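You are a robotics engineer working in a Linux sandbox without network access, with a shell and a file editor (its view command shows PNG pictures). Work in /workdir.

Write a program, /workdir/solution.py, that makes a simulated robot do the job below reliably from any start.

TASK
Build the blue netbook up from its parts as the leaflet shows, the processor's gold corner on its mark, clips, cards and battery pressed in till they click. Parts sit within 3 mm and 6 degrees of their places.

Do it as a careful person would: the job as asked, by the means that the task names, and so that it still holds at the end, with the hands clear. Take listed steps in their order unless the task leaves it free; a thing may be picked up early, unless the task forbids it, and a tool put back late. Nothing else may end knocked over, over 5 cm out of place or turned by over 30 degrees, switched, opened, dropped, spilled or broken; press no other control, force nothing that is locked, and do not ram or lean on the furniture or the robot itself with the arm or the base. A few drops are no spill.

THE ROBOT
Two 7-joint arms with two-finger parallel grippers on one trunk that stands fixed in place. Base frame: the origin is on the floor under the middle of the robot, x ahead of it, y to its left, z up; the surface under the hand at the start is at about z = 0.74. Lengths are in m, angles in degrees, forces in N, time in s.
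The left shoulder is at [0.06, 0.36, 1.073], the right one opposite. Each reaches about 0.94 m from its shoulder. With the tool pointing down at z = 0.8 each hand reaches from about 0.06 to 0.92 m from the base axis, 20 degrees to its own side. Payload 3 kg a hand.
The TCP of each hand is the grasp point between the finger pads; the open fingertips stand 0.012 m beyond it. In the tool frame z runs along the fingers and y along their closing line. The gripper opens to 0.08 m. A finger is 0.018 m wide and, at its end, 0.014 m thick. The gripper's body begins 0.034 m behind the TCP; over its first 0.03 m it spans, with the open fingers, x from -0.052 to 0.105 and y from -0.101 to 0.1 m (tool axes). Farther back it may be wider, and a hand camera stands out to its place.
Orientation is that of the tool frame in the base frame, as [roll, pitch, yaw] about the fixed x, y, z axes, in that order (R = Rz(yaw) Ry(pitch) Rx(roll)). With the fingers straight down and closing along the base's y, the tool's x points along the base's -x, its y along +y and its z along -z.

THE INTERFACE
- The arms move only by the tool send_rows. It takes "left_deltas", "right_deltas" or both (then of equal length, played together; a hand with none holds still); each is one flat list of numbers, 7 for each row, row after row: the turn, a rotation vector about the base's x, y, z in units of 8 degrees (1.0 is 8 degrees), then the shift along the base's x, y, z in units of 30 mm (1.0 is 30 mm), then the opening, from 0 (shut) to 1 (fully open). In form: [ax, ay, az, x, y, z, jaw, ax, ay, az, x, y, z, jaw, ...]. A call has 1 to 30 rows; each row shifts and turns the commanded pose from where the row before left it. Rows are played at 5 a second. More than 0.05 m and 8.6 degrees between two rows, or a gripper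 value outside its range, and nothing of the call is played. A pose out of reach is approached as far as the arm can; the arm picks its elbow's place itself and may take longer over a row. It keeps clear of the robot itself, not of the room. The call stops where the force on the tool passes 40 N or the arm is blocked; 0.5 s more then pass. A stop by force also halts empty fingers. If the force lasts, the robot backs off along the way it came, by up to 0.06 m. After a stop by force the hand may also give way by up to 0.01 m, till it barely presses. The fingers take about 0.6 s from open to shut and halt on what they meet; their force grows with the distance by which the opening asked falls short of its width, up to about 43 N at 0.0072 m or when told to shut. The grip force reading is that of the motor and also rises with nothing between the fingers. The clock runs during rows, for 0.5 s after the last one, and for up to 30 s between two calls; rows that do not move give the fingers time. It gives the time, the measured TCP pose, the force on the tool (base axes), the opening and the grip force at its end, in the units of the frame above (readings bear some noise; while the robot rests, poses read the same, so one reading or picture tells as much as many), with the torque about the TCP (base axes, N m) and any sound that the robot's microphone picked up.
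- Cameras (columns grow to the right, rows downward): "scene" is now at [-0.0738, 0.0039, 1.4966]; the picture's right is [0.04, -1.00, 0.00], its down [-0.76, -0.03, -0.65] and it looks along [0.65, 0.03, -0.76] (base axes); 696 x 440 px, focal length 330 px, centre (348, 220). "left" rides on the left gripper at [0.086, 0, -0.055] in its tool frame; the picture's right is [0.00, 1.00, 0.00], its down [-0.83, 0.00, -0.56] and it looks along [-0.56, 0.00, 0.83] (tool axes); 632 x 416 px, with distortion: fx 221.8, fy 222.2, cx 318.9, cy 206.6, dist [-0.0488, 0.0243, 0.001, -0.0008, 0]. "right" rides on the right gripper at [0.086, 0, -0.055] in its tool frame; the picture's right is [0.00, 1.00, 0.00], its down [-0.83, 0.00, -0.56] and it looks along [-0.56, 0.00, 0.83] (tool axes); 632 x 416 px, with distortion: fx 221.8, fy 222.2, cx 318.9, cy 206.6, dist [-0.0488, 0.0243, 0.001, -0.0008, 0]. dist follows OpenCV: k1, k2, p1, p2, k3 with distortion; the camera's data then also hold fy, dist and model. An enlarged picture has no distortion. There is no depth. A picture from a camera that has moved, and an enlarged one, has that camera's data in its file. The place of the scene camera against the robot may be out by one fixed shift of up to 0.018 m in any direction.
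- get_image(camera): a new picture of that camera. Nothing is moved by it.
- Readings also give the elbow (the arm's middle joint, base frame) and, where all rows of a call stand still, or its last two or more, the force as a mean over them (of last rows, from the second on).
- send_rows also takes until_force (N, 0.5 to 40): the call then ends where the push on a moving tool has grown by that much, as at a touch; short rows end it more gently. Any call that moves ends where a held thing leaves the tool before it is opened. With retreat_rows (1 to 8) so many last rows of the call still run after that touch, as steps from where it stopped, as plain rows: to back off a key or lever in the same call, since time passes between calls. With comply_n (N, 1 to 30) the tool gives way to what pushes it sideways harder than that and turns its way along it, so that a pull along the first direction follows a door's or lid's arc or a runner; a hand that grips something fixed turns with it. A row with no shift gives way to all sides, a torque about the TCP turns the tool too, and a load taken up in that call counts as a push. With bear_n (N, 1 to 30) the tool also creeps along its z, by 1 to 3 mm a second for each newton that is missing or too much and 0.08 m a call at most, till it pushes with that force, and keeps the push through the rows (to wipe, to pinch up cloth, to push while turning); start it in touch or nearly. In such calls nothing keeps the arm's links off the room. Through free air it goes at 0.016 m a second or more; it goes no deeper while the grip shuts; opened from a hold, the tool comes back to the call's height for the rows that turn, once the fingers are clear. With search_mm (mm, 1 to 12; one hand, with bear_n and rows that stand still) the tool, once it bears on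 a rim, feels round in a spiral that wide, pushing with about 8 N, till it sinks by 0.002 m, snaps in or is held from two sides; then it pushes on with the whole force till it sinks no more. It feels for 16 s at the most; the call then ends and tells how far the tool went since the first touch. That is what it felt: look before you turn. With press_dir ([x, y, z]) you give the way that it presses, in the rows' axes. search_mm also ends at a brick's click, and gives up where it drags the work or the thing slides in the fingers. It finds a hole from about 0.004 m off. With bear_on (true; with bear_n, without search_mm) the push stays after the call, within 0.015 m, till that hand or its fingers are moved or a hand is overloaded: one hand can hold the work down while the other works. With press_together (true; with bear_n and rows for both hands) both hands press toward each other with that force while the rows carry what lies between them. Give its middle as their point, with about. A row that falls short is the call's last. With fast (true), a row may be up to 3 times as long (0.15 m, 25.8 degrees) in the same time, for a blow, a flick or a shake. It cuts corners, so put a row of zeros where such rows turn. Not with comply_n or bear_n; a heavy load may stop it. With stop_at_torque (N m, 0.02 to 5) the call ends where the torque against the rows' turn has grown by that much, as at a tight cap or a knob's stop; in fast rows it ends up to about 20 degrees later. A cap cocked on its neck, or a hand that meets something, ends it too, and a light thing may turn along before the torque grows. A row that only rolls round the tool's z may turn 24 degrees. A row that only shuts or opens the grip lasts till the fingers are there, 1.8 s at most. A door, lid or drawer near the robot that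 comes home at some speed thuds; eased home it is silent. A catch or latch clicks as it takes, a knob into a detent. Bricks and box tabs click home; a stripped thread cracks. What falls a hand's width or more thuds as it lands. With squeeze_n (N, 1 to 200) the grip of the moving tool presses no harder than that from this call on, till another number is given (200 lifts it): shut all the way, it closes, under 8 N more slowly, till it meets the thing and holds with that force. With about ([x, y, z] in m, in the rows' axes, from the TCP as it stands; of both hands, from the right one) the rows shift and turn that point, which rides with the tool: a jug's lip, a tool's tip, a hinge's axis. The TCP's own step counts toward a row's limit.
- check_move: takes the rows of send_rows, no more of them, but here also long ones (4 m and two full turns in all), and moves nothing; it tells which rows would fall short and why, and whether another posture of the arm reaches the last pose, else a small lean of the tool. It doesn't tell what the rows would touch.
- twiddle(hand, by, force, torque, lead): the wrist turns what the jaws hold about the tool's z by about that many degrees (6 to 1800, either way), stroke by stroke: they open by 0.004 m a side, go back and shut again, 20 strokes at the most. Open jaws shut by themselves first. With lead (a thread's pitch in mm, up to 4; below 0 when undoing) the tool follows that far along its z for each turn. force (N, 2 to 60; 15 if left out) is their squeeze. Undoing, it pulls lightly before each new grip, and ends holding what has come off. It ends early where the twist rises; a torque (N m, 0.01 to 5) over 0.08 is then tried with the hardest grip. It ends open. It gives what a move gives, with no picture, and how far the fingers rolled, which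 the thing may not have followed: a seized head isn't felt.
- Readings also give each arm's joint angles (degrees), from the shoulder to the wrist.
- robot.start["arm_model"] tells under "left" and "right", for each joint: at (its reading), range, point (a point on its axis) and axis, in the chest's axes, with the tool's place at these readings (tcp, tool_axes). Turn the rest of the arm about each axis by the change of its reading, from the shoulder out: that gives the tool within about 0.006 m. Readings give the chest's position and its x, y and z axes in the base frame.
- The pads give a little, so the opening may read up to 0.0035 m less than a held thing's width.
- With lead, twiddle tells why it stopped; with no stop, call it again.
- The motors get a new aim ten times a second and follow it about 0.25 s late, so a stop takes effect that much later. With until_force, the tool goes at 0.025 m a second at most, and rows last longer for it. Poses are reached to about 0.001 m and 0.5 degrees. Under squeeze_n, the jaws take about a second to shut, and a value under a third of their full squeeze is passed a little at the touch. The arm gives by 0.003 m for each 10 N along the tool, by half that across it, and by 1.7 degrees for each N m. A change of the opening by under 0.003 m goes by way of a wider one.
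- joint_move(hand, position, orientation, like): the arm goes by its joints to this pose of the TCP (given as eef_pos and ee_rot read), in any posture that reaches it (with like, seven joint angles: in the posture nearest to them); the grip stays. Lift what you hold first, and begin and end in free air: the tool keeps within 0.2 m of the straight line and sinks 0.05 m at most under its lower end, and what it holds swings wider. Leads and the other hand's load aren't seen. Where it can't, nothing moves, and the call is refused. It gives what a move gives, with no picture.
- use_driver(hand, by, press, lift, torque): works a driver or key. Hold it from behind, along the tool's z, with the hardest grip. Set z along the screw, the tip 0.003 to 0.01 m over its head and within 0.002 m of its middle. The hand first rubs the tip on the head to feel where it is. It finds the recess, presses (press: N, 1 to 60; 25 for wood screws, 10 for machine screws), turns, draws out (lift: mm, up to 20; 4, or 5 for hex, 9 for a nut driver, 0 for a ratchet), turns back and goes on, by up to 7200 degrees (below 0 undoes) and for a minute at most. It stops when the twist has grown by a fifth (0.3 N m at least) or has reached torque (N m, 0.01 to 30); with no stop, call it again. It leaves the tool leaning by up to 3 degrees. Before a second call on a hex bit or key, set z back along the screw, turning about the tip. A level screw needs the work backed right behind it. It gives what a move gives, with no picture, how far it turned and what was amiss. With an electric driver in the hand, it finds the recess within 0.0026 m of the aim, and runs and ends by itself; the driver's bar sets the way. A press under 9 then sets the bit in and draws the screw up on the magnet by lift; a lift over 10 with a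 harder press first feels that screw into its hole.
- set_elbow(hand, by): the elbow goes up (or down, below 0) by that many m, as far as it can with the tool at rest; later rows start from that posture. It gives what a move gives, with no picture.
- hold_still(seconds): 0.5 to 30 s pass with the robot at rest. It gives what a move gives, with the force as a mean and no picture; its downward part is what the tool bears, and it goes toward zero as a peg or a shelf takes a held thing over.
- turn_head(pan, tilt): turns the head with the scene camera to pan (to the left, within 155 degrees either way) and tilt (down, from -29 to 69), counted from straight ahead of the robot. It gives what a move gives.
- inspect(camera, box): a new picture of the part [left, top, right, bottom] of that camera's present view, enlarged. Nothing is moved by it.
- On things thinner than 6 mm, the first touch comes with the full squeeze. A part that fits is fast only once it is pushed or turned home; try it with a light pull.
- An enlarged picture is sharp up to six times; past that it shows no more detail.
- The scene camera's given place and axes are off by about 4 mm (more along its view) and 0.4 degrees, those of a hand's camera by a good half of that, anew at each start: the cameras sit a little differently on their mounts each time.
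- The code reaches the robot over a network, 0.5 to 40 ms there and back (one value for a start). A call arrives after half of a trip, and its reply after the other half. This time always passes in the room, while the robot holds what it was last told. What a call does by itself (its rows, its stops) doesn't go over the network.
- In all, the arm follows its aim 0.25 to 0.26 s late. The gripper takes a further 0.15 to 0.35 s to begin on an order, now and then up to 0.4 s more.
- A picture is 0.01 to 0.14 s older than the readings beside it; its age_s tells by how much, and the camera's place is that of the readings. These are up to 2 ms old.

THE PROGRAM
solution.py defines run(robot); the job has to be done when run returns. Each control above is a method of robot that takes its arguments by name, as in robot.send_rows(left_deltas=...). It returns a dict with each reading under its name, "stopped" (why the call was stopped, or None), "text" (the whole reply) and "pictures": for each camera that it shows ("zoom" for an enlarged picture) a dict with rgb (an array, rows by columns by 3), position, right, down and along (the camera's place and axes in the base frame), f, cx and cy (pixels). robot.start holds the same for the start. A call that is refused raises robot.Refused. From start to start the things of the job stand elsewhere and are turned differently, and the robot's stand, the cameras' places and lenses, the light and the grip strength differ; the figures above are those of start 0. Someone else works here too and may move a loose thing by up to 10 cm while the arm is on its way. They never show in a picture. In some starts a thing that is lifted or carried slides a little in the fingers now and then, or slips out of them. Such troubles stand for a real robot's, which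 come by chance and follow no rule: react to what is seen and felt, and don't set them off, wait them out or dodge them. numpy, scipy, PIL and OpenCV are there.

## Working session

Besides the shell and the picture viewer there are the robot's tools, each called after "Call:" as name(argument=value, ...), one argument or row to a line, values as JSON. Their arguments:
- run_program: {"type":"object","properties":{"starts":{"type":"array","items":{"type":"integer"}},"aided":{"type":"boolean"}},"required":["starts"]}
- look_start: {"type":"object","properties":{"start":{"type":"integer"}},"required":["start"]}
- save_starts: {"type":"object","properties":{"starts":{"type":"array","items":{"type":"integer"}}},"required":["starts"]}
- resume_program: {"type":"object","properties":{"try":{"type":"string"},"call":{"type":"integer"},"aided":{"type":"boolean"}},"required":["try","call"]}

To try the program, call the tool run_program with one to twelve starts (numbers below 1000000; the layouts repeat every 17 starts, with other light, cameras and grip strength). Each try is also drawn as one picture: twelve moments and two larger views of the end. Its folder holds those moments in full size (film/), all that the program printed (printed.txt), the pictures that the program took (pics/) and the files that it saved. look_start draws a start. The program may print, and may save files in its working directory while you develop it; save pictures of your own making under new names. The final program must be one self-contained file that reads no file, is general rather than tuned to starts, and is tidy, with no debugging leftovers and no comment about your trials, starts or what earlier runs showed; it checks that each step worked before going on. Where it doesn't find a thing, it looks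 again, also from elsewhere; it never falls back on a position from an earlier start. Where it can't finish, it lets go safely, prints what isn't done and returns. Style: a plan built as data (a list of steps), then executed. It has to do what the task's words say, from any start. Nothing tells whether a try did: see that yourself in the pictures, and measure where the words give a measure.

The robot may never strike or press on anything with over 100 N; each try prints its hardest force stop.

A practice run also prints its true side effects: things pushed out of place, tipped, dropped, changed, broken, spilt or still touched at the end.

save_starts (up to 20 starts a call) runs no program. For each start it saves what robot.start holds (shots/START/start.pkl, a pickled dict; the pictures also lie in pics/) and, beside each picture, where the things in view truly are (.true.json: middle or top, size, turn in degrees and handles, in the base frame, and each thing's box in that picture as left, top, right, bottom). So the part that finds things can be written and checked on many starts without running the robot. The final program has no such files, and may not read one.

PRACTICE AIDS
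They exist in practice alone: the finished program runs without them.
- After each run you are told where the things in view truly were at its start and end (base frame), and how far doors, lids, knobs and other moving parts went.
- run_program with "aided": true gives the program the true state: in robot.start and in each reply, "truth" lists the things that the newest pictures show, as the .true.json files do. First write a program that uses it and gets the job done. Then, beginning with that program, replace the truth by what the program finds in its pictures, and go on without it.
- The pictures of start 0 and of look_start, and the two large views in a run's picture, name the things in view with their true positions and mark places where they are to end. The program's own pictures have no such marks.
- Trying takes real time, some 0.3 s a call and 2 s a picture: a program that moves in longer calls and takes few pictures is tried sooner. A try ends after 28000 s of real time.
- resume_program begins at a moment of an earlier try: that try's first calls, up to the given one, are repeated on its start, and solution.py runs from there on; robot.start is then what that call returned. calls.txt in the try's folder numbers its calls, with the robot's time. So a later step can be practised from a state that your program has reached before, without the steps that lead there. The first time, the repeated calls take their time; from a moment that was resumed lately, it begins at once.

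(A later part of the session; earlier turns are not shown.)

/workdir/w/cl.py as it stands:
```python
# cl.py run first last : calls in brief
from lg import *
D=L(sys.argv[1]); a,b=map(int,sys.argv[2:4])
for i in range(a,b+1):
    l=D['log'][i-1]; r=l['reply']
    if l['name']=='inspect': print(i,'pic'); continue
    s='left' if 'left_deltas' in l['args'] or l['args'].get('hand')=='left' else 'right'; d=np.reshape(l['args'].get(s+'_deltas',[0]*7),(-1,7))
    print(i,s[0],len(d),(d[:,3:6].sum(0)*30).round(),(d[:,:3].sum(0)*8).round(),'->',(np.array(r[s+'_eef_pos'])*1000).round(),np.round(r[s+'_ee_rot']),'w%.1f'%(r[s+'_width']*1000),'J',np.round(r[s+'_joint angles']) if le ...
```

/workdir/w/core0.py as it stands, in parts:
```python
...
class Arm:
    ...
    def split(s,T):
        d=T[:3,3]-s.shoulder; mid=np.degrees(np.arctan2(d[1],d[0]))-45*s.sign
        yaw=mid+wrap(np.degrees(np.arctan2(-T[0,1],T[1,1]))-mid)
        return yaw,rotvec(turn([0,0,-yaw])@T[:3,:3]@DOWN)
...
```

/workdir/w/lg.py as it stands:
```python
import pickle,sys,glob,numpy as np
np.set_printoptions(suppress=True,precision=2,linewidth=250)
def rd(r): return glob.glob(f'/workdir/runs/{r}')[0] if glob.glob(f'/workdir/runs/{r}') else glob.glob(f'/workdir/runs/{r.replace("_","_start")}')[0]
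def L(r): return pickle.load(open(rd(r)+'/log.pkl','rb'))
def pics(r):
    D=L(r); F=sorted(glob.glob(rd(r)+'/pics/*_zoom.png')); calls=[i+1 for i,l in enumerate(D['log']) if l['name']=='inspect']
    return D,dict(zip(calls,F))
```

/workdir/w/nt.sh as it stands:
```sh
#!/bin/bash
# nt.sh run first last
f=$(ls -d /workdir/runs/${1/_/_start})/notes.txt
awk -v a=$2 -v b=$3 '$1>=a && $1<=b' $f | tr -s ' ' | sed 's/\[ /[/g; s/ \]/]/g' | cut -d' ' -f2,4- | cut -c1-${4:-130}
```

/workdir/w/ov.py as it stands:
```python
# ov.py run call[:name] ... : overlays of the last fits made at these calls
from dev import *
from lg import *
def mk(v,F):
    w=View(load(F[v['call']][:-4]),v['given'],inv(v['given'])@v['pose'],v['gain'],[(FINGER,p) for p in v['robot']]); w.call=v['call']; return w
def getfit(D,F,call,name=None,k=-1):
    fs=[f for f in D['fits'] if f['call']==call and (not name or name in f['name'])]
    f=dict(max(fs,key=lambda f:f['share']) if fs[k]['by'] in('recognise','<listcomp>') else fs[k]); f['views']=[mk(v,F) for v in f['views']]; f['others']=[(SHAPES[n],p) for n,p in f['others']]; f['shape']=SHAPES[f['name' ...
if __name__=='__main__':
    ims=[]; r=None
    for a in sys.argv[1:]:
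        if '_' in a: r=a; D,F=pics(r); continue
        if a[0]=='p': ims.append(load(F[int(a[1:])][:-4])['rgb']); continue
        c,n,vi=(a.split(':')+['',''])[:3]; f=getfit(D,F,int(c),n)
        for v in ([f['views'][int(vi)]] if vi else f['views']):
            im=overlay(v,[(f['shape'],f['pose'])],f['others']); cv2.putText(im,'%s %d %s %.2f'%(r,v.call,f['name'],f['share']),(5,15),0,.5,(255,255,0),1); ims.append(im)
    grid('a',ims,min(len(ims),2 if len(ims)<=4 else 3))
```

```bash
cd /workdir/w; cat > st.py <<'E'
import sys,re,glob,numpy as np,collections
np.set_printoptions(suppress=True,precision=1,linewidth=200)
S=collections.defaultdict(lambda:collections.defaultdict(list))
def nums(l): return [float(x) for x in re.findall(r'-?\d+\.?\d*(?:e-?\d+)?',l)][2:]
for r in sys.argv[2:]:
  for f in sorted(glob.glob(f'/workdir/runs/{r}_start*/notes.txt')):
    for l in open(f):
        w=l.split()
        if len(w)<3: continue
        if w[2]=='STEP': part=' '.join(w[3:]).split(' (')[0]
        elif w[2] in sys.argv[1].split(','): S[w[2]][part].append(nums(l))
for k in S:
    print('==',k)
    for p,v in S[k].items():
        v=np.array([x for x in v if len(x)==len(v[0])]); print('%-9s n=%2d'%(p[:9],len(v)),'med',np.median(v,0),'min',v.min(0),'max',v.max(0)) if k not in('examine','follow','close') else print('%-9s'%p[:9],' '.join('%d'%(100*x) for x in np.sort(v[:,0])[:12]),'med %.2f'%np.median(v[:,0]))
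E
python3 st.py seat,examine,close,follow,touch 012 | tr -s ' ' | cut -c1-170
```

```text
== examine
main boar 74 75 78 82 83 84 84 85 85 86 87 90 med 0.84
processor 63 69 78 85 85 86 94 95 97 98 98 99 med 0.90
fan 54 55 68 70 72 77 78 80 80 80 81 81 med 0.84
heat sink 4 56 62 62 62 65 66 68 71 71 72 74 med 0.66
clip 0 0 0 0 41 43 52 57 62 69 78 84 med 0.81
memory mo 53 61 65 69 74 75 76 76 77 77 83 84 med 0.86
wireless 60 69 77 83 85 87 88 92 93 95 95 med 0.87
storage c 60 63 69 72 73 74 79 84 85 86 med 0.73
clock cel 45 62 66 67 68 68 75 79 82 100 100 100 med 0.75
USB board 50 56 56 57 63 63 71 72 78 78 81 83 med 0.83
speaker 56 69 75 79 79 79 84 84 86 88 91 93 med 0.84
battery 59 68 75 76 79 88 89 90 med 0.78
== close
main boar 71 75 77 77 86 87 89 med 0.77
processor 81 83 84 85 88 90 med 0.84
fan 52 70 77 79 81 81 82 83 84 89 92 med 0.81
heat sink 47 57 64 70 74 74 med 0.67
clip 0 76 77 78 80 81 82 82 88 91 92 med 0.81
memory mo 69 72 75 78 79 79 79 79 79 80 80 81 med 0.79
wireless 49 80 81 81 83 84 med 0.81
storage c 57 61 64 65 68 med 0.64
clock cel 46 49 50 55 59 74 80 med 0.55
USB board 74 74 74 75 77 78 84 84 84 84 84 84 med 0.84
speaker 71 73 74 74 77 77 78 med 0.74
battery 72 80 85 med 0.80
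== follow
main boar 74 75 77 78 79 80 81 82 82 85 85 86 med 0.83
processor 78 78 79 81 81 81 82 87 89 89 90 92 med 0.91
fan 71 72 73 73 75 75 78 80 80 81 81 83 med 0.86
heat sink 62 68 68 70 72 78 79 80 80 80 83 85 med 0.80
clip 79 81 83 86 87 88 91 92 93 93 93 93 med 0.93
memory mo 50 51 53 54 56 61 62 62 62 63 63 68 med 0.82
wireless 48 59 59 60 68 70 72 72 73 75 75 76 med 0.73
storage c 49 57 63 65 67 67 68 70 70 71 71 73 med 0.70
clock cel 38 59 61 66 69 72 76 76 77 77 77 78 med 0.78
USB board 66 76 78 80 81 81 82 84 85 92 92 95 med 0.82
speaker 52 53 59 61 69 69 74 74 77 78 79 79 med 0.78
battery 75 81 88 89 91 91 95 96 med 0.90
== seat
main boar n= 6 med [-0.1 -0.1 0.3 0.2 -0. 0. ] min [-0.6 -0.8 0.1 -0.7 -0.2 -0.1] max [0.3 0.3 0.7 0.7 0. 0.1]
processor n= 6 med [-0. 0. 0.1 -0.2 0.2 0. ] min [-0.4 -0.3 -0.5 -1. -0.5 -0.7] max [0.2 0.4 1. 0.6 1.4 0.2]
fan n=12 med [ 0.2 0.2 -0.4 -0.5 0.1 -0.4] min [ -3. -0.2 -0.8 -11. -0.1 -0.9] max [1. 0.5 3.8 0.7 0.5 0.9]
heat sink n= 6 med [-0.1 0.2 -0.2 -1.8 -0. 0. ] min [-0.6 -1. -1.4 -4.4 -0.6 -0.9] max [ 1.4 1.8 5.7 -1.1 0.4 0.3]
memory mo n=14 med [ 0. -0. 1.4 0.9 0.1 0.1] min [-0.9 -5.9 0.9 -5.7 -0.1 -3.5] max [0.6 0.7 1.8 3.2 0.9 6. ]
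wireless n= 5 med [ 0. -0. 1.1 -0.1 -0.2 -0. ] min [-0.3 -1.3 -0.6 -1.8 -0.7 -0.6] max [0.5 0.3 1.8 0.4 0.6 0. ]
storage c n= 5 med [ 0.2 0.6 0.2 2.1 -0.2 -0.1] min [-0. -0.1 -1.1 0.8 -0.8 -0.1] max [1.1 1.1 1.4 2.4 1.2 0.8]
clock cel n= 5 med [-0. -0.1 -0.8 0.3 -0.1 0. ] min [-0.3 -0.9 -1. -0.2 -0.3 0. ] max [0.5 0.8 0.5 0.9 0.8 0. ]
USB board n= 4 med [ 0.5 0.5 -0.4 -0. 0.2 0.1] min [-0.5 -0.6 -0.9 -0.2 -0.3 -0.2] max [0.6 0.6 0.6 0.1 0.3 0.2]
speaker n= 6 med [ 0.2 0.1 -0.3 0.2 -0.5 0. ] min [-0.1 -0.1 -0.5 -0.3 -0.7 -0.3] max [1.2 0.2 0.1 0.4 0.2 0.2]
battery n= 2 med [-0.4 -0.9 2.9 2.6 0.5 0. ] min [-0.4 -1.1 2. 2. 0.3 -0.1] max [-0.4 -0.6 3.7 3.2 0.7 0.1]
== touch
processor n= 1 med [-0.5 -0.2 0.4 -0.9 1.6 0.1 0. -1.7 1. 0. ] min [-0.5 -0.2 0.4 -0.9 1.6 0.1 0. -1.7 1. 0. ] max [-0.5 -0.2 0.4 -0.9 1.6 0.1 0. -1.7 1. 0. ]
memory mo n=13 med [-0.2 0.2 0.9 -0.2 0.2 0.2 0. -0.1 0.6 2. ] min [-2.6 -5.7 0.4 -5.4 -2.9 -3.4 -0.6 -0.8 -0.1 1. ] max [2.1 6.1 2. 4.3 1.3 6.1 0.7 0.3 1.4 4. ]
wireless n= 5 med [ 0. -0.1 0.1 -0.2 0. -0.1 -0.2 0.1 0.6 4. ] min [-0.5 -1.9 0. -1.8 -0.3 -0.7 -0.5 -0.5 0. 2. ] max [0.6 1.1 1.1 0.7 0.8 0.3 0. 0.4 1.2 5. ]
storage c n= 5 med [ 0.2 -0.3 0.6 0.5 1.1 0. -0.2 0.4 0.4 5. ] min [-0.5 -1.2 0.2 -2. -0.9 -0.1 -0.9 -0.5 0. 4. ] max [1. 1. 0.9 2.3 2.1 1.1 0.9 1. 1.7 6. ]
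battery n= 4 med [27.8 0.2 1.1 -0.1 0.4 -0.1 0.1 0.1 0.6 5.5] min [ -0.4 -23.6 -19.5 -2.7 0. -0.2 -1.3 -0.1 0.5 0. ] max [75.2 21.1 1.4 2. 1.3 0.1 0.8 0.6 1. 7. ]
clip n= 4 med [-32. -10.1 -18.9 -0. 0.1 0.2 -0.6 -0.3 0.4 1. ] min [-35. -34.4 -20.4 -0.1 -0.1 -0. -0.8 -0.7 -0.3 1. ] max [-19.4 0.1 -6.9 0.1 0.2 0.3 0.3 0.3 0.9 1. ]
fan n= 1 med [ 3. -1.8 4.5 9.6 -5.8 -0. 0.2 0. 0.8 0. ] min [ 3. -1.8 4.5 9.6 -5.8 -0. 0.2 0. 0.8 0. ] max [ 3. -1.8 4.5 9.6 -5.8 -0. 0.2 0. 0.8 0. ]
heat sink n= 1 med [-2.2 -0.2 6.6 3.9 -1.6 0.5 -0.2 0.7 1.3 0. ] min [-2.2 -0.2 6.6 3.9 -1.6 0.5 -0.2 0.7 1.3 0. ] max [-2.2 -0.2 6.6 3.9 -1.6 0.5 -0.2 0.7 1.3 0. ]
```

```bash
cd /workdir; w/nt.sh 012_14 165 190; echo; w/nt.sh 012_14 368 440 | grep -v seen; echo;  w/nt.sh 012_14 645 720 | grep -v seen; cd w; python3 ov.py 012_14 p184 p186 p188 p189 2>&1 | tail -1; python3 cl.py 012_14 176 189
```

```text
166 follow 0.72 [0.93 -0.57 0.23]
166 examine fan left 0.80 [512.72 -7.51 9.73 -0.62 -0.09 91.24] 0.56
166 seat fan [-0.45 0.19 -0.28 -0.45 0.34 0.7] True
166 STEP heat sink (0, 0, 7.1)
170 examine heat sink left 0.56 [456.5 183.33 13.16 -0.35 0.87 -49.56] 0.91
170 move left 0.00 (0, 68, 1.8, 90, 9) 0.00 0 0
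172 three [456.57 183.38 13.18 -0.38 0.84 -49.56]
172 close 0.58 [0.13 0.25 0.17] 13.17
176 grip False 0.20 [-0.22 0.59 0.82 -0.08 -0.18 0.09] [0.1 0.5 -0.6]
179 SETBACK the heat sink slipped out of the fingers
185 follow 0.68 [-0.46 0.4 -0.11]
185 examine heat sink left 0.04 [576.65 5.03 -0.24 0.56 0.31 106.4] 0.55
189 SETBACK the heat sink isn't where it was

372 seek chassis 1.31 [560. -47. 740. -0. -0. 90.]
404 follow 0.78 [-0.34 -0.43 0.]
404 examine heat sink right 0.62 [578.25 32.26 16.43 8.67 6.24 124.38] 8.70
404 move left 0.30 (0, 68, 1.8, 90, 9) 0.00 0 0
407 three [578.11 32.28 16.68 9.28 6.99 124.61]
407 close 0.70 [0.16 -0.01 0.08] 16.70
413 grip False 0.30 [-0.72 -0.37 0.61 0.32 -0.08 0.06] [0.4 0.6 0.9]
419 in hand 0.82 [-0.14 0.04 0.86 -0.8 0.35 -0.06]
419 follow 0.86 [0.37 -0.3 -0.09]
422 in hand 0.74 [-0.13 0.08 0.99 -0.71 0.33 0.02]
422 follow 0.80 [0.36 0.21 0.]
423 lower 0 [-0.51 0.39 -0.04 -0.01 0.22 -0.24] [0.6 -0.1 0.1] 0
431 follow 0.80 [-0.17 -0.23 0.09]
431 examine heat sink left 0.65 [569.97 -46.86 18.59 -1.16 -0.56 90.4] 1.16
431 seat heat sink [-0.64 0.11 -0.25 -1.1 0.38 -0.05] True
431 STEP clip (-26, 0, 8.7)
436 examine clip right 0.89 [684.2 -175.37 -0.64 1.18 -1.58 -0.] 1.97
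436 move right 0.09 (0, 0, 1, 0, 12) 0.00 0.07 0
439 three [684.21 -175.37 -0.65 1.21 -1.62 -0.]
439 close 0.81 [-0.14 0.01 0.] 0.00

647 examine memory module right 0.88 [501.58 -343.97 10.15 1.22 -0.86 -88.44] 1.35
647 move right 1.00 (0, 0, 0.3, 0, 30) 0.00 0 0.72
650 three [501.47 -343.88 10.28 0.89 -0.92 -88.51]
650 close 0.79 [-0.64 -0.11 -0.04] 11.00
655 grip False -1.00 [-0.51 -0.98 0.9 -0.2 0.2 0.15] [0.1 -0.2 -0.4]
658 SETBACK the memory module slipped out of the fingers
664 follow 0.78 [0.02 0.15 0.08]
664 examine memory module right 0.61 [530.86 -168.95 0.4 4.13 -0.78 -179.88] 2.68
664 SETBACK the memory module can't be got at
668 seek chassis 1.39 [559. -47. 740. -0. -0. 90.]
698 examine memory module right 0.53 [527.3 -194.89 3.25 8.92 1.01 0.95] 8.98
702 seek memory module 1.55 [563. -117. 756. -2. 0. 90.]
702 seek memory module 1.52 [527. -196. 745. 10. -1. 1.]
706 examine memory module right 0.77 [527.02 -195.01 7.06 29.54 0.26 0.9] 29.54
706 relay right 3.45 (0, 0, 0.3, 90, 68) 15.00 [410. -120. 740. 0. 0. 90.]
709 three [526.98 -194.98 7.1 30.09 0.25 0.92]
709 close 0.79 [-0.02 0. 0.02] 7.10
715 grip False -1.10 [-0.25 -0.16 1.12 0.06 0.19 -0.16] [0.3 -0.8 0.]
KeyError: 186
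176 l 1 [0. 0. 0.] [0. 0. 0.] -> [508. 228. 767.] [ 180.   -0. -139.] w9.2 J    
177 l 3 [ 0.  0. 15.] [0. 0. 0.] -> [508. 228. 782.] [ 180.   -1. -139.] w9.2 J    
178 l 2 [ 0.  0. 28.] [0. 0. 0.] -> [507. 228. 810.] [ 180.   -0. -139.] w9.2 J    
179 l 30 [  -5. -274.   -0.] [  -2.   -1. -220.] -> [504. -19. 809.] [180.   0.  24.] w0.0 J  stopped in row 29 (left hand): the held thing left the tool; the comma  
180 l 2 [30. 15. 64.] [ 0. -0.  3.] -> [532.  -3. 873.] [-180.    0.   27.] w0.0 J    
181 pic
182 pic
183 l 15 [-9. -1.  0.] [  0.  -0. 110.] -> [524.  -5. 873.] [-180.   -0.  137.] w0.0 J    
184 pic
185 pic
186 l 8 [  4.  -2. 112.] [ -0.  -0. -55.] -> [528.  -8. 984.] [-180.   -0.   82.] w0.0 J    
187 pic
188 l 15 [ 1. -1.  1.] [  0.  -0. 110.] -> [528.  -8. 987.] [-180.   -0. -168.] w0.0 J    
189 pic
```

```bash
cd /workdir/w; python3 ov.py 012_14 p187 p189 404:heat:0 664:memory:0 698:memory:0 706:memory:0
```

```text
(no output)
```

View /workdir/w/a.png

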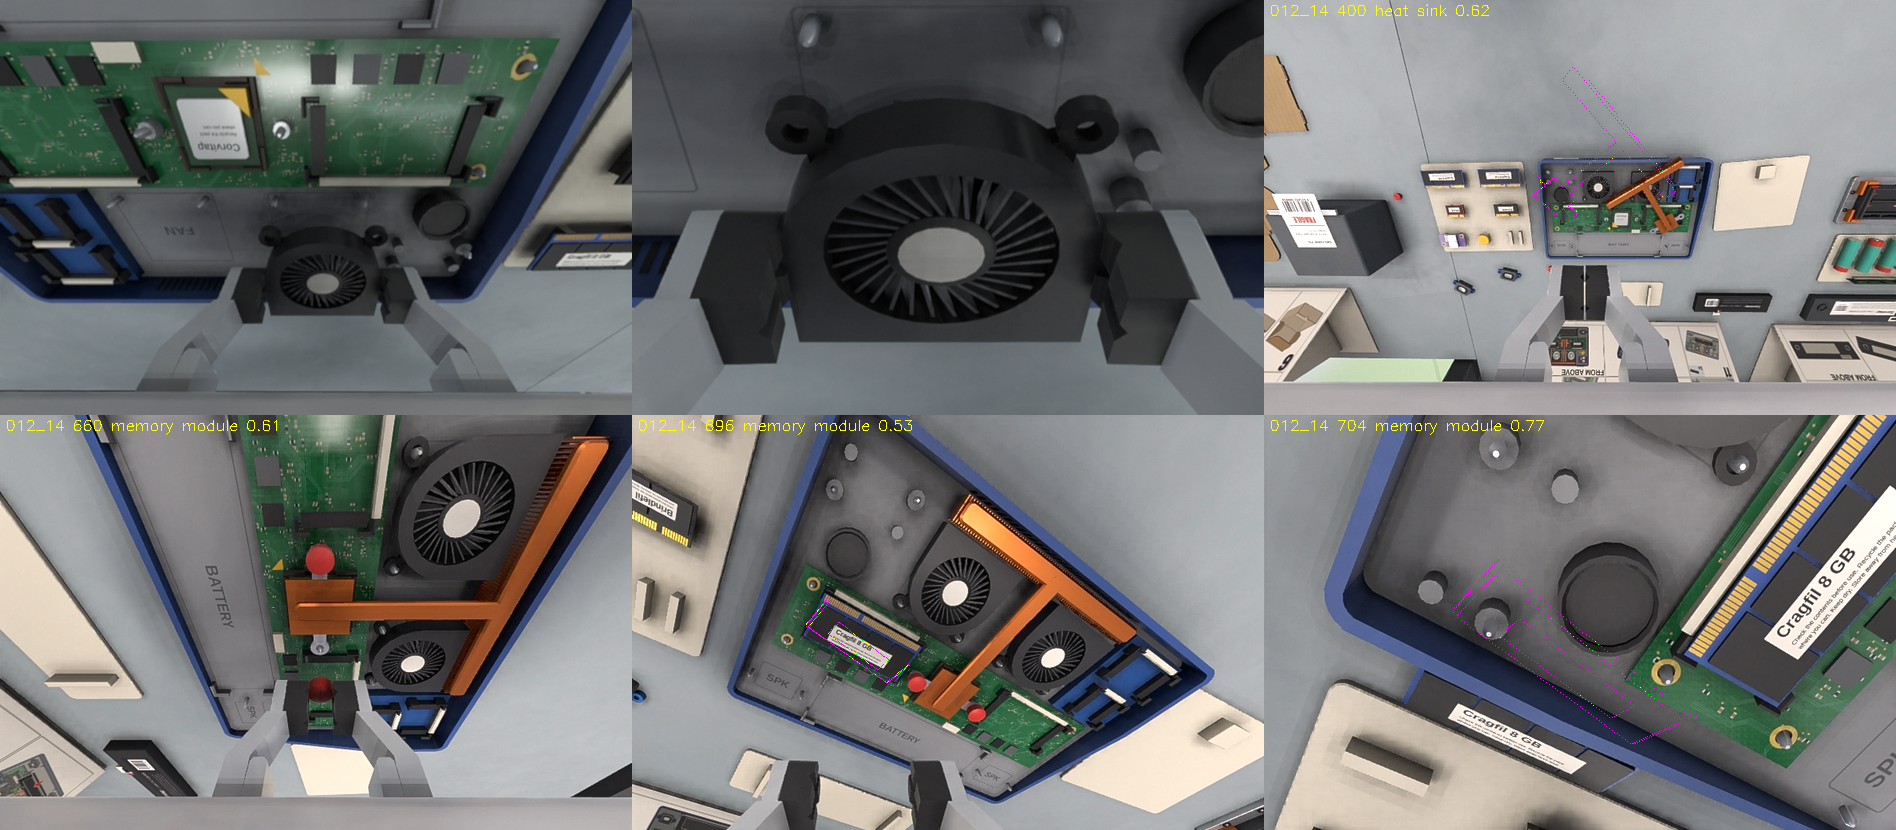

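```bash
cd /workdir/w; ls ../runs/012_start14/pics | wc -l; ls ../runs/012_start14/pics | grep png | sed -n '1,12p;$p' | tr '\n' ' '; ls ../runs/012_start14/pics | grep -c zoom.png;  python3 -c "
from lg import *
D=L('012_14'); print([i+1 for i,l in enumerate(D['log']) if l['name']=='inspect'][:12], sum(l['name']=='inspect' for l in D['log']))"; du -sh ../runs/012_start14; df -h /workdir | tail -1; sed -n '186,190p' ../runs/012_start14/calls.txt | cut -c1-120
```

```text
814
000_left.png 000_right.png 000_scene.png 003_zoom.png 004_zoom.png 005_zoom.png 007_zoom.png 010_zoom.png 011_zoom.png 012_zoom.png 014_zoom.png 017_zoom.png 992_zoom.png 404
[3, 4, 5, 7, 9, 10, 11, 13, 15, 17, 19, 21] 404
135M	../runs/012_start14
/dev/vda        252G  2.4G   79G   3% /
186 308.4 s send_rows
187 308.5 s inspect
188 312.1 s send_rows
189 312.1 s inspect
190 318.7 s send_rows
```

```bash
cd /workdir; ls; cat build.sh; wc -l src/*.py; cat src/a_shapes.py
```

```text
build.sh
old
pics
runs
shots
solution.py
src
start0
w
#!/bin/bash
cd /workdir; cat src/[a-y]_*.py src/z_debug.py "$@" > solution.py; python3 -c "import ast;ast.parse(open('solution.py').read())" && wc -l solution.py
  269 src/a_shapes.py
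  237 src/b_vision.py
  156 src/c_arm.py
   65 src/d_plan.py
  281 src/e_bench.py
  145 src/f_ways.py
  219 src/g_build.py
   33 src/z_debug.py
 1405 total
"""Build the blue netbook up from its parts.

Lengths are in mm, angles in degrees, poses are 4 x 4 matrices in the base frame.
"""
from collections import Counter
from dataclasses import dataclass, field
from functools import partial
from itertools import cycle, dropwhile, islice, product, takewhile
from operator import attrgetter

import cv2
import numpy as np
from numpy.linalg import inv, norm
from scipy.ndimage import gaussian_filter1d
from scipy.optimize import least_squares
from scipy.spatial import ConvexHull, cKDTree
from scipy.spatial.transform import Rotation

TABLE = 740.0


# ---------------------------------------------------------------- poses

def wrap(angle):
    return (angle + 180) % 360 - 180


def turn(vector):
    return Rotation.from_rotvec(vector, degrees=True).as_matrix()


def turn_of(matrix):
    return Rotation.from_matrix(matrix).as_rotvec(degrees=True)


def rigid(position, rotation):
    pose = np.eye(4)
    pose[:3, :3], pose[:3, 3] = rotation, position
    return pose


def at(x=0, y=0, z=0, yaw=0):
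    return rigid((x, y, z), turn([0, 0, yaw]))


def twist(six):
    return rigid(six[:3], turn(six[3:6]))


def apply(pose, points):
    return np.asarray(points) @ pose[:3, :3].T + pose[:3, 3]


def yaw_of(pose):
    return np.degrees(np.arctan2(pose[1, 0] - pose[0, 1], pose[0, 0] + pose[1, 1]))


def raised(pose, height):
    return at(z=height) @ pose


def levelled(pose):
    return at(*pose[:3, 3], yaw_of(pose))


def tilt_of(pose):
    return np.degrees(np.arccos(min(1.0, abs(pose[2, 2]))))


# ---------------------------------------------------------------- shapes of the parts

GROUND, SHADE, UNKNOWN = (165, 167, 168), (26, 24, 26), (np.nan,) * 3
BLUE, FLOOR, BLACK, WHITE = (70, 90, 140), (138, 135, 136), (52, 51, 52), (238, 230, 220)
GREEN, GOLD, YELLOW, BROWN = (58, 105, 68), (195, 160, 85), (245, 195, 60), (75, 55, 40)
GREY, DARK, SILVER, COPPER = (100, 100, 104), (80, 78, 80), (175, 175, 180), (175, 95, 42)
RED, PURPLE, NAVY, RUST = (198, 60, 55), (100, 68, 142), (60, 88, 155), (165, 62, 58)


def prism(outline, low, high, colour):
    """A convex upright solid, as (top corners, bottom corners, colour)."""
    ones = np.ones(len(outline))
    return np.c_[outline, high * ones], np.c_[outline, low * ones], colour


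def box(x0, x1, y0, y1, low, high, colour):
    return prism([(x0, y0), (x1, y0), (x1, y1), (x0, y1)], low, high, colour)


def arc(x, y, rx, ry, first=0, last=337.5, count=16):
    angles = np.radians(np.linspace(first, last, count))
    return [(x + rx * np.cos(a), y + ry * np.sin(a)) for a in angles]


def disc(x, y, radius, low, high, colour):
    return prism(arc(x, y, radius * 1.012, radius * 1.012), low, high, colour)


def rounded(half_x, half_y, radius):
    x, y = half_x - radius, half_y - radius
    corners = ((x, y), (-x, y), (-x, -y), (x, -y))
    return [p for k, c in enumerate(corners) for p in arc(*c, radius, radius, 90 * k, 90 * k + 90, 4)]


def guides(x, y, half_x, half_y, leg, low, high, colour, wall=2.0):
    """The four L-shaped corner guides round a seat of that half size."""
    solids = []
    for sx in (-1, 1):
        for sy in (-1, 1):
            cx, cy = x + sx * (half_x + wall), y + sy * (half_y + wall)
            solids += [box(cx, cx - sx * leg, cy, cy - sy * wall, low, high, colour),
                       box(cx, cx - sx * wall, cy, cy - sy * leg, low, high, colour)]
    return solids


def slot(x, y, half_x, half_y, low):
    """The rails, guides and connector that take a card."""
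    rails = [box(x + s * (half_x - 7), x + s * (half_x - 1), y - half_y + 1, y + half_y - 1,
                 low, low + 4, BLACK) for s in (-1, 1)]
    plug = box(x - half_x + 5, x + half_x - 5, y + half_y + 0.5, y + half_y + 4, low, low + 5, WHITE)
    return rails + [plug] + guides(x, y, half_x + 0.3, half_y + 0.3, 7, low, low + 6.6, BLACK)


def chassis_solids():
    def rim(y):
        return np.interp(y, (-92.5, 33), (14.8, 26.7))

    def ring(half_x, half_y, radius):
        points = rounded(half_x, half_y, radius)
        return points[:8] + [(-half_x, 33)] + points[8:] + [(half_x, 33)]

    outer, inner = ring(135.1, 92.6, 8), ring(131, 88.3, 4)
    solids = [prism(inner, 0, 10.4, FLOOR), box(76, 126, 20, 84, 10, 16, BLUE), disc(-102, 34, 12.4, 10, 20.2, BLACK)]
    for k in range(len(outer)):
        quad = np.array([outer[k - 1], outer[k], inner[k], inner[k - 1]])
        solids.append(prism(quad, 1, rim(quad[:, 1]), BLUE))
    pins = [disc(-103 + 18 * s, 64 + 8 * s, 1.7, 17, 23.2, UNKNOWN) for s in (-1, 1)]
    return solids + pins + slot(101, 66, 21, 11, 16) + slot(101, 35, 15, 11, 16)


def board_solids():
    solids = [box(-120, 120, -28, 28, 0, 1.6, GREEN), box(-18, 18, -18, 18, 1.6, 3.6, BROWN),
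              box(-13.3, 13.3, -13.3, 13.3, 3.6, 3.85, GOLD), box(20, 34, -27.7, -22.1, 1.6, 3.9, WHITE),
              prism([(-14.3, -14.3), (-5.3, -14.3), (-14.3, -5.3)], 3.6, 3.9, YELLOW),
              prism([(-17.8, -18.2), (-23.2, -18.2), (-17.8, -23.5)], 1.6, 1.65, YELLOW)]
    for x, y in ((112, 20), (-112, 20), (-112, -20)):
        solids += [disc(x, y, 3.9, 1.6, 1.62, GOLD), disc(x, y, 2.1, 1.6, 1.64, GREY)]
    for x in (-91.4, -61.4, 52.7, 82.8):
        solids.append(box(x, x + 9, -23.8, -14.8, 1.6, 3.1, GREY))
    for x in (-76.4, -46.4, 37.7, 67.7):
        solids.append(box(x, x + 9, -23.8, -14.8, 1.6, 2.4, BLACK))
    for s in (-1, 1):
        solids += slot(70 * s, 6, 34, 15, 0.02) + [disc(26 * s, 0, 3.2, 1.6, 7.0, GREY)]
    return solids + guides(0, 0, 15.3, 15.3, 9.9, 3.6, 5.4, BROWN)


def processor_solids():
    return [box(-15, 15, -15, 15, 0, 1.3, GREEN), prism(rounded(11.4, 11.4, 2), 1.3, 3.0, SILVER),
            prism([(-15, -15), (-5, -15), (-15, -5)], 1.3, 3.4, YELLOW)]


def fan_solids():
    body = prism([(26, 25), (-26, 25)] + arc(0, 0, 26, 25, 180, 360, 13), 0, 10, DARK)
    ears = [disc(22 * s, -20.8, 4.6, 0, 3.4, DARK) for s in (-1, 1)]
    return [body, *ears, disc(0, 0, 18.8, 10, 10.02, SHADE), disc(0, 0, 6.9, 10, 10.04, WHITE)]


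def sink_solids():
    solids = [box(-16, 16, -16, 16, 0, 2, COPPER), box(-4.5, 4.5, -12, 90, 2, 5, COPPER),
              box(-66, 66, 84.7, 96.5, -8.7, 5, COPPER)]
    for s in (-1, 1):
        solids += [box(16 * s, 26 * s, -3.5, 3.5, 0, 1.6, SILVER), disc(26 * s, 0, 5.3, 0, 1.6, SILVER)]
    return solids


def card_solids(half_x, half_y, colour, chip_x, chip_y, label_x, label_y):
    return [box(-half_x, half_x, -half_y, half_y, 1.2, 2.4, colour), box(-chip_x, chip_x, *chip_y, 0, 3.6, BLACK),
            box(-label_x, label_x, *label_y, 3.6, 3.62, WHITE),
            box(1.5 - half_x, half_x - 1.5, half_y - 4.3, half_y - 0.2, 2.4, 2.42, GOLD)]


def usb_solids():
    solids = [box(-23, 23, -13, 13, 0, 1.6, PURPLE), box(7, 12, -11, 2, 1.6, 3.3, WHITE)]
    for s in (-1, 1):
        solids += [box(-11.1, 4.1, 0.7 * s, 12.2 * s, 1.6, 6.9, SILVER),
                   disc(18 * s, 8 * s, 3.9, 1.6, 1.62, GOLD), disc(18 * s, 8 * s, 2.2, 1.6, 1.64, BLACK)]
    return solids


def speaker_solids():
    ears = [disc(19 * s, 0, 4.7, 0, 4.4, NAVY) for s in (-1, 1)]
    return [prism(rounded(15, 11, 3), 0, 9.5, DARK), *ears, prism(rounded(11.7, 7.7, 7), 9.5, 9.8, BLACK),
            prism(rounded(7.3, 3.8, 3.6), 9.8, 10.05, SILVER)]


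def battery_solids():
    return [box(-75, 75, -21, 21, 0, 10.4, BLACK), box(20, 34, 25, 31, 4, 9, WHITE),
            box(32.5, 57, -12.5, 5.5, 10.4, 10.42, WHITE)]


class Shape:
    """A set of coloured convex solids, with points strung along their edges."""

    def __init__(self, solids):
        self.solids, corners = solids, [np.vstack(solid[:2]) for solid in solids]
        hulls = [np.unique(ConvexHull(c).equations.round(5), axis=0) for c in corners]
        most = max(map(len, hulls))
        self.planes = np.array([np.resize(h, (most, 4)) for h in hulls])
        self.bounds = np.array([(c.min(0), c.max(0)) for c in corners])
        self.colours = np.array([solid[2] for solid in solids], float)
        self.low, self.high = self.bounds[:, 0].min(0), self.bounds[:, 1].max(0)
        self.middle = (self.low + self.high) / 2
        self.radius = max(norm(c[:, :2] - self.middle[:2], axis=1).max() for c in corners)
        spacing = np.clip(self.radius / 35, 0.6, 2.5)
        points, tangents = [], []
        for top, bottom, _ in solids:
            for loop in (top, bottom) if top[0, 2] - bottom[0, 2] > 0.5 else (top,):
                for a, b in zip(loop, np.roll(loop, 1, axis=0)):
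                    count = max(1, round(norm(b - a) / spacing))
                    points += [a + (b - a) * (k + 0.5) / count for k in range(count)]
                    tangents += [(b - a) / norm(b - a)] * count
        self.points, self.tangents = np.array(points), np.array(tangents)

    def cast(self, origin, rays):
        """Where each ray first meets the shape, in lengths of the ray, and the colour there."""
        centres, radii = self.bounds.mean(1) - origin, norm(self.bounds[:, 1] - self.bounds[:, 0], axis=1) / 2
        along = rays / norm(rays, axis=1, keepdims=True) @ centres.T
        ray, solid = np.nonzero((centres ** 2).sum(1) - along ** 2 < radii ** 2)
        slope = np.einsum('pkj,pj->pk', self.planes[solid, :, :3], rays[ray]) + 1e-12
        cross = -(self.planes[..., :3] @ origin + self.planes[..., 3])[solid] / slope
        entries = np.where(slope < 0, cross, 0)
        enter, leave = entries.max(1, initial=0), np.where(slope > 0, cross, np.inf).min(1, initial=np.inf)
        hits = np.flatnonzero(enter < leave)
        hits = hits[np.argsort(-enter[hits])]
        facing_up = self.planes[solid[hits], entries[hits].argmax(1), 2] > 0.5
        depth, colour = np.full(len(rays), np.inf), np.tile(np.float64(GROUND), (len(rays), 1))
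        depth[ray[hits]] = enter[hits]
        colour[ray[hits]] = self.colours[solid[hits]] * np.where(facing_up, 1, 0.42)[:, None]
        return depth, colour


def cast(bodies, origin, rays):
    depth, colour = np.full(len(rays), np.inf), np.tile(np.float64(GROUND), (len(rays), 1))
    for shape, pose in bodies:
        d, c = shape.cast(apply(inv(pose), origin), rays @ pose[:3, :3])
        colour[d < depth] = c[d < depth]
        depth = np.minimum(d, depth)
    return depth, colour


SHAPES = {
    'chassis': Shape(chassis_solids()),
    'main board': Shape(board_solids()),
    'processor': Shape(processor_solids()),
    'fan': Shape(fan_solids()),
    'heat sink': Shape(sink_solids()),
    'clip': Shape([disc(0, 0, 5.9, 0, 5.6, RED)]),
    'memory module': Shape(card_solids(34, 15, NAVY, 32.5, (-14.2, 8.7), 20.5, (-9.8, 1.2))),
    'wireless card': Shape(card_solids(15, 11, RUST, 13.5, (-10, 5), 9, (-7.3, 0.7))),
    'storage card': Shape(card_solids(21, 11, BLACK, 19.5, (-10, 5), 12.5, (-7.5, 0.5))),
    'clock cell': Shape([disc(0, 0, 10, 0, 3.6, YELLOW)]),
    'USB board': Shape(usb_solids()),
    'speaker': Shape(speaker_solids()),
    'battery': Shape(battery_solids()),
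}


FINGER = Shape([box(-9.5, 9.5, 0, 15, -0.3, 19, UNKNOWN),
                (box(-11, 11, 8, 28, 0, 37, UNKNOWN)[0], box(-9.5, 9.5, 0, 15, 17, 0, UNKNOWN)[1], UNKNOWN),
                box(-11, 11, 8, 28, 36, 50, UNKNOWN)])
```

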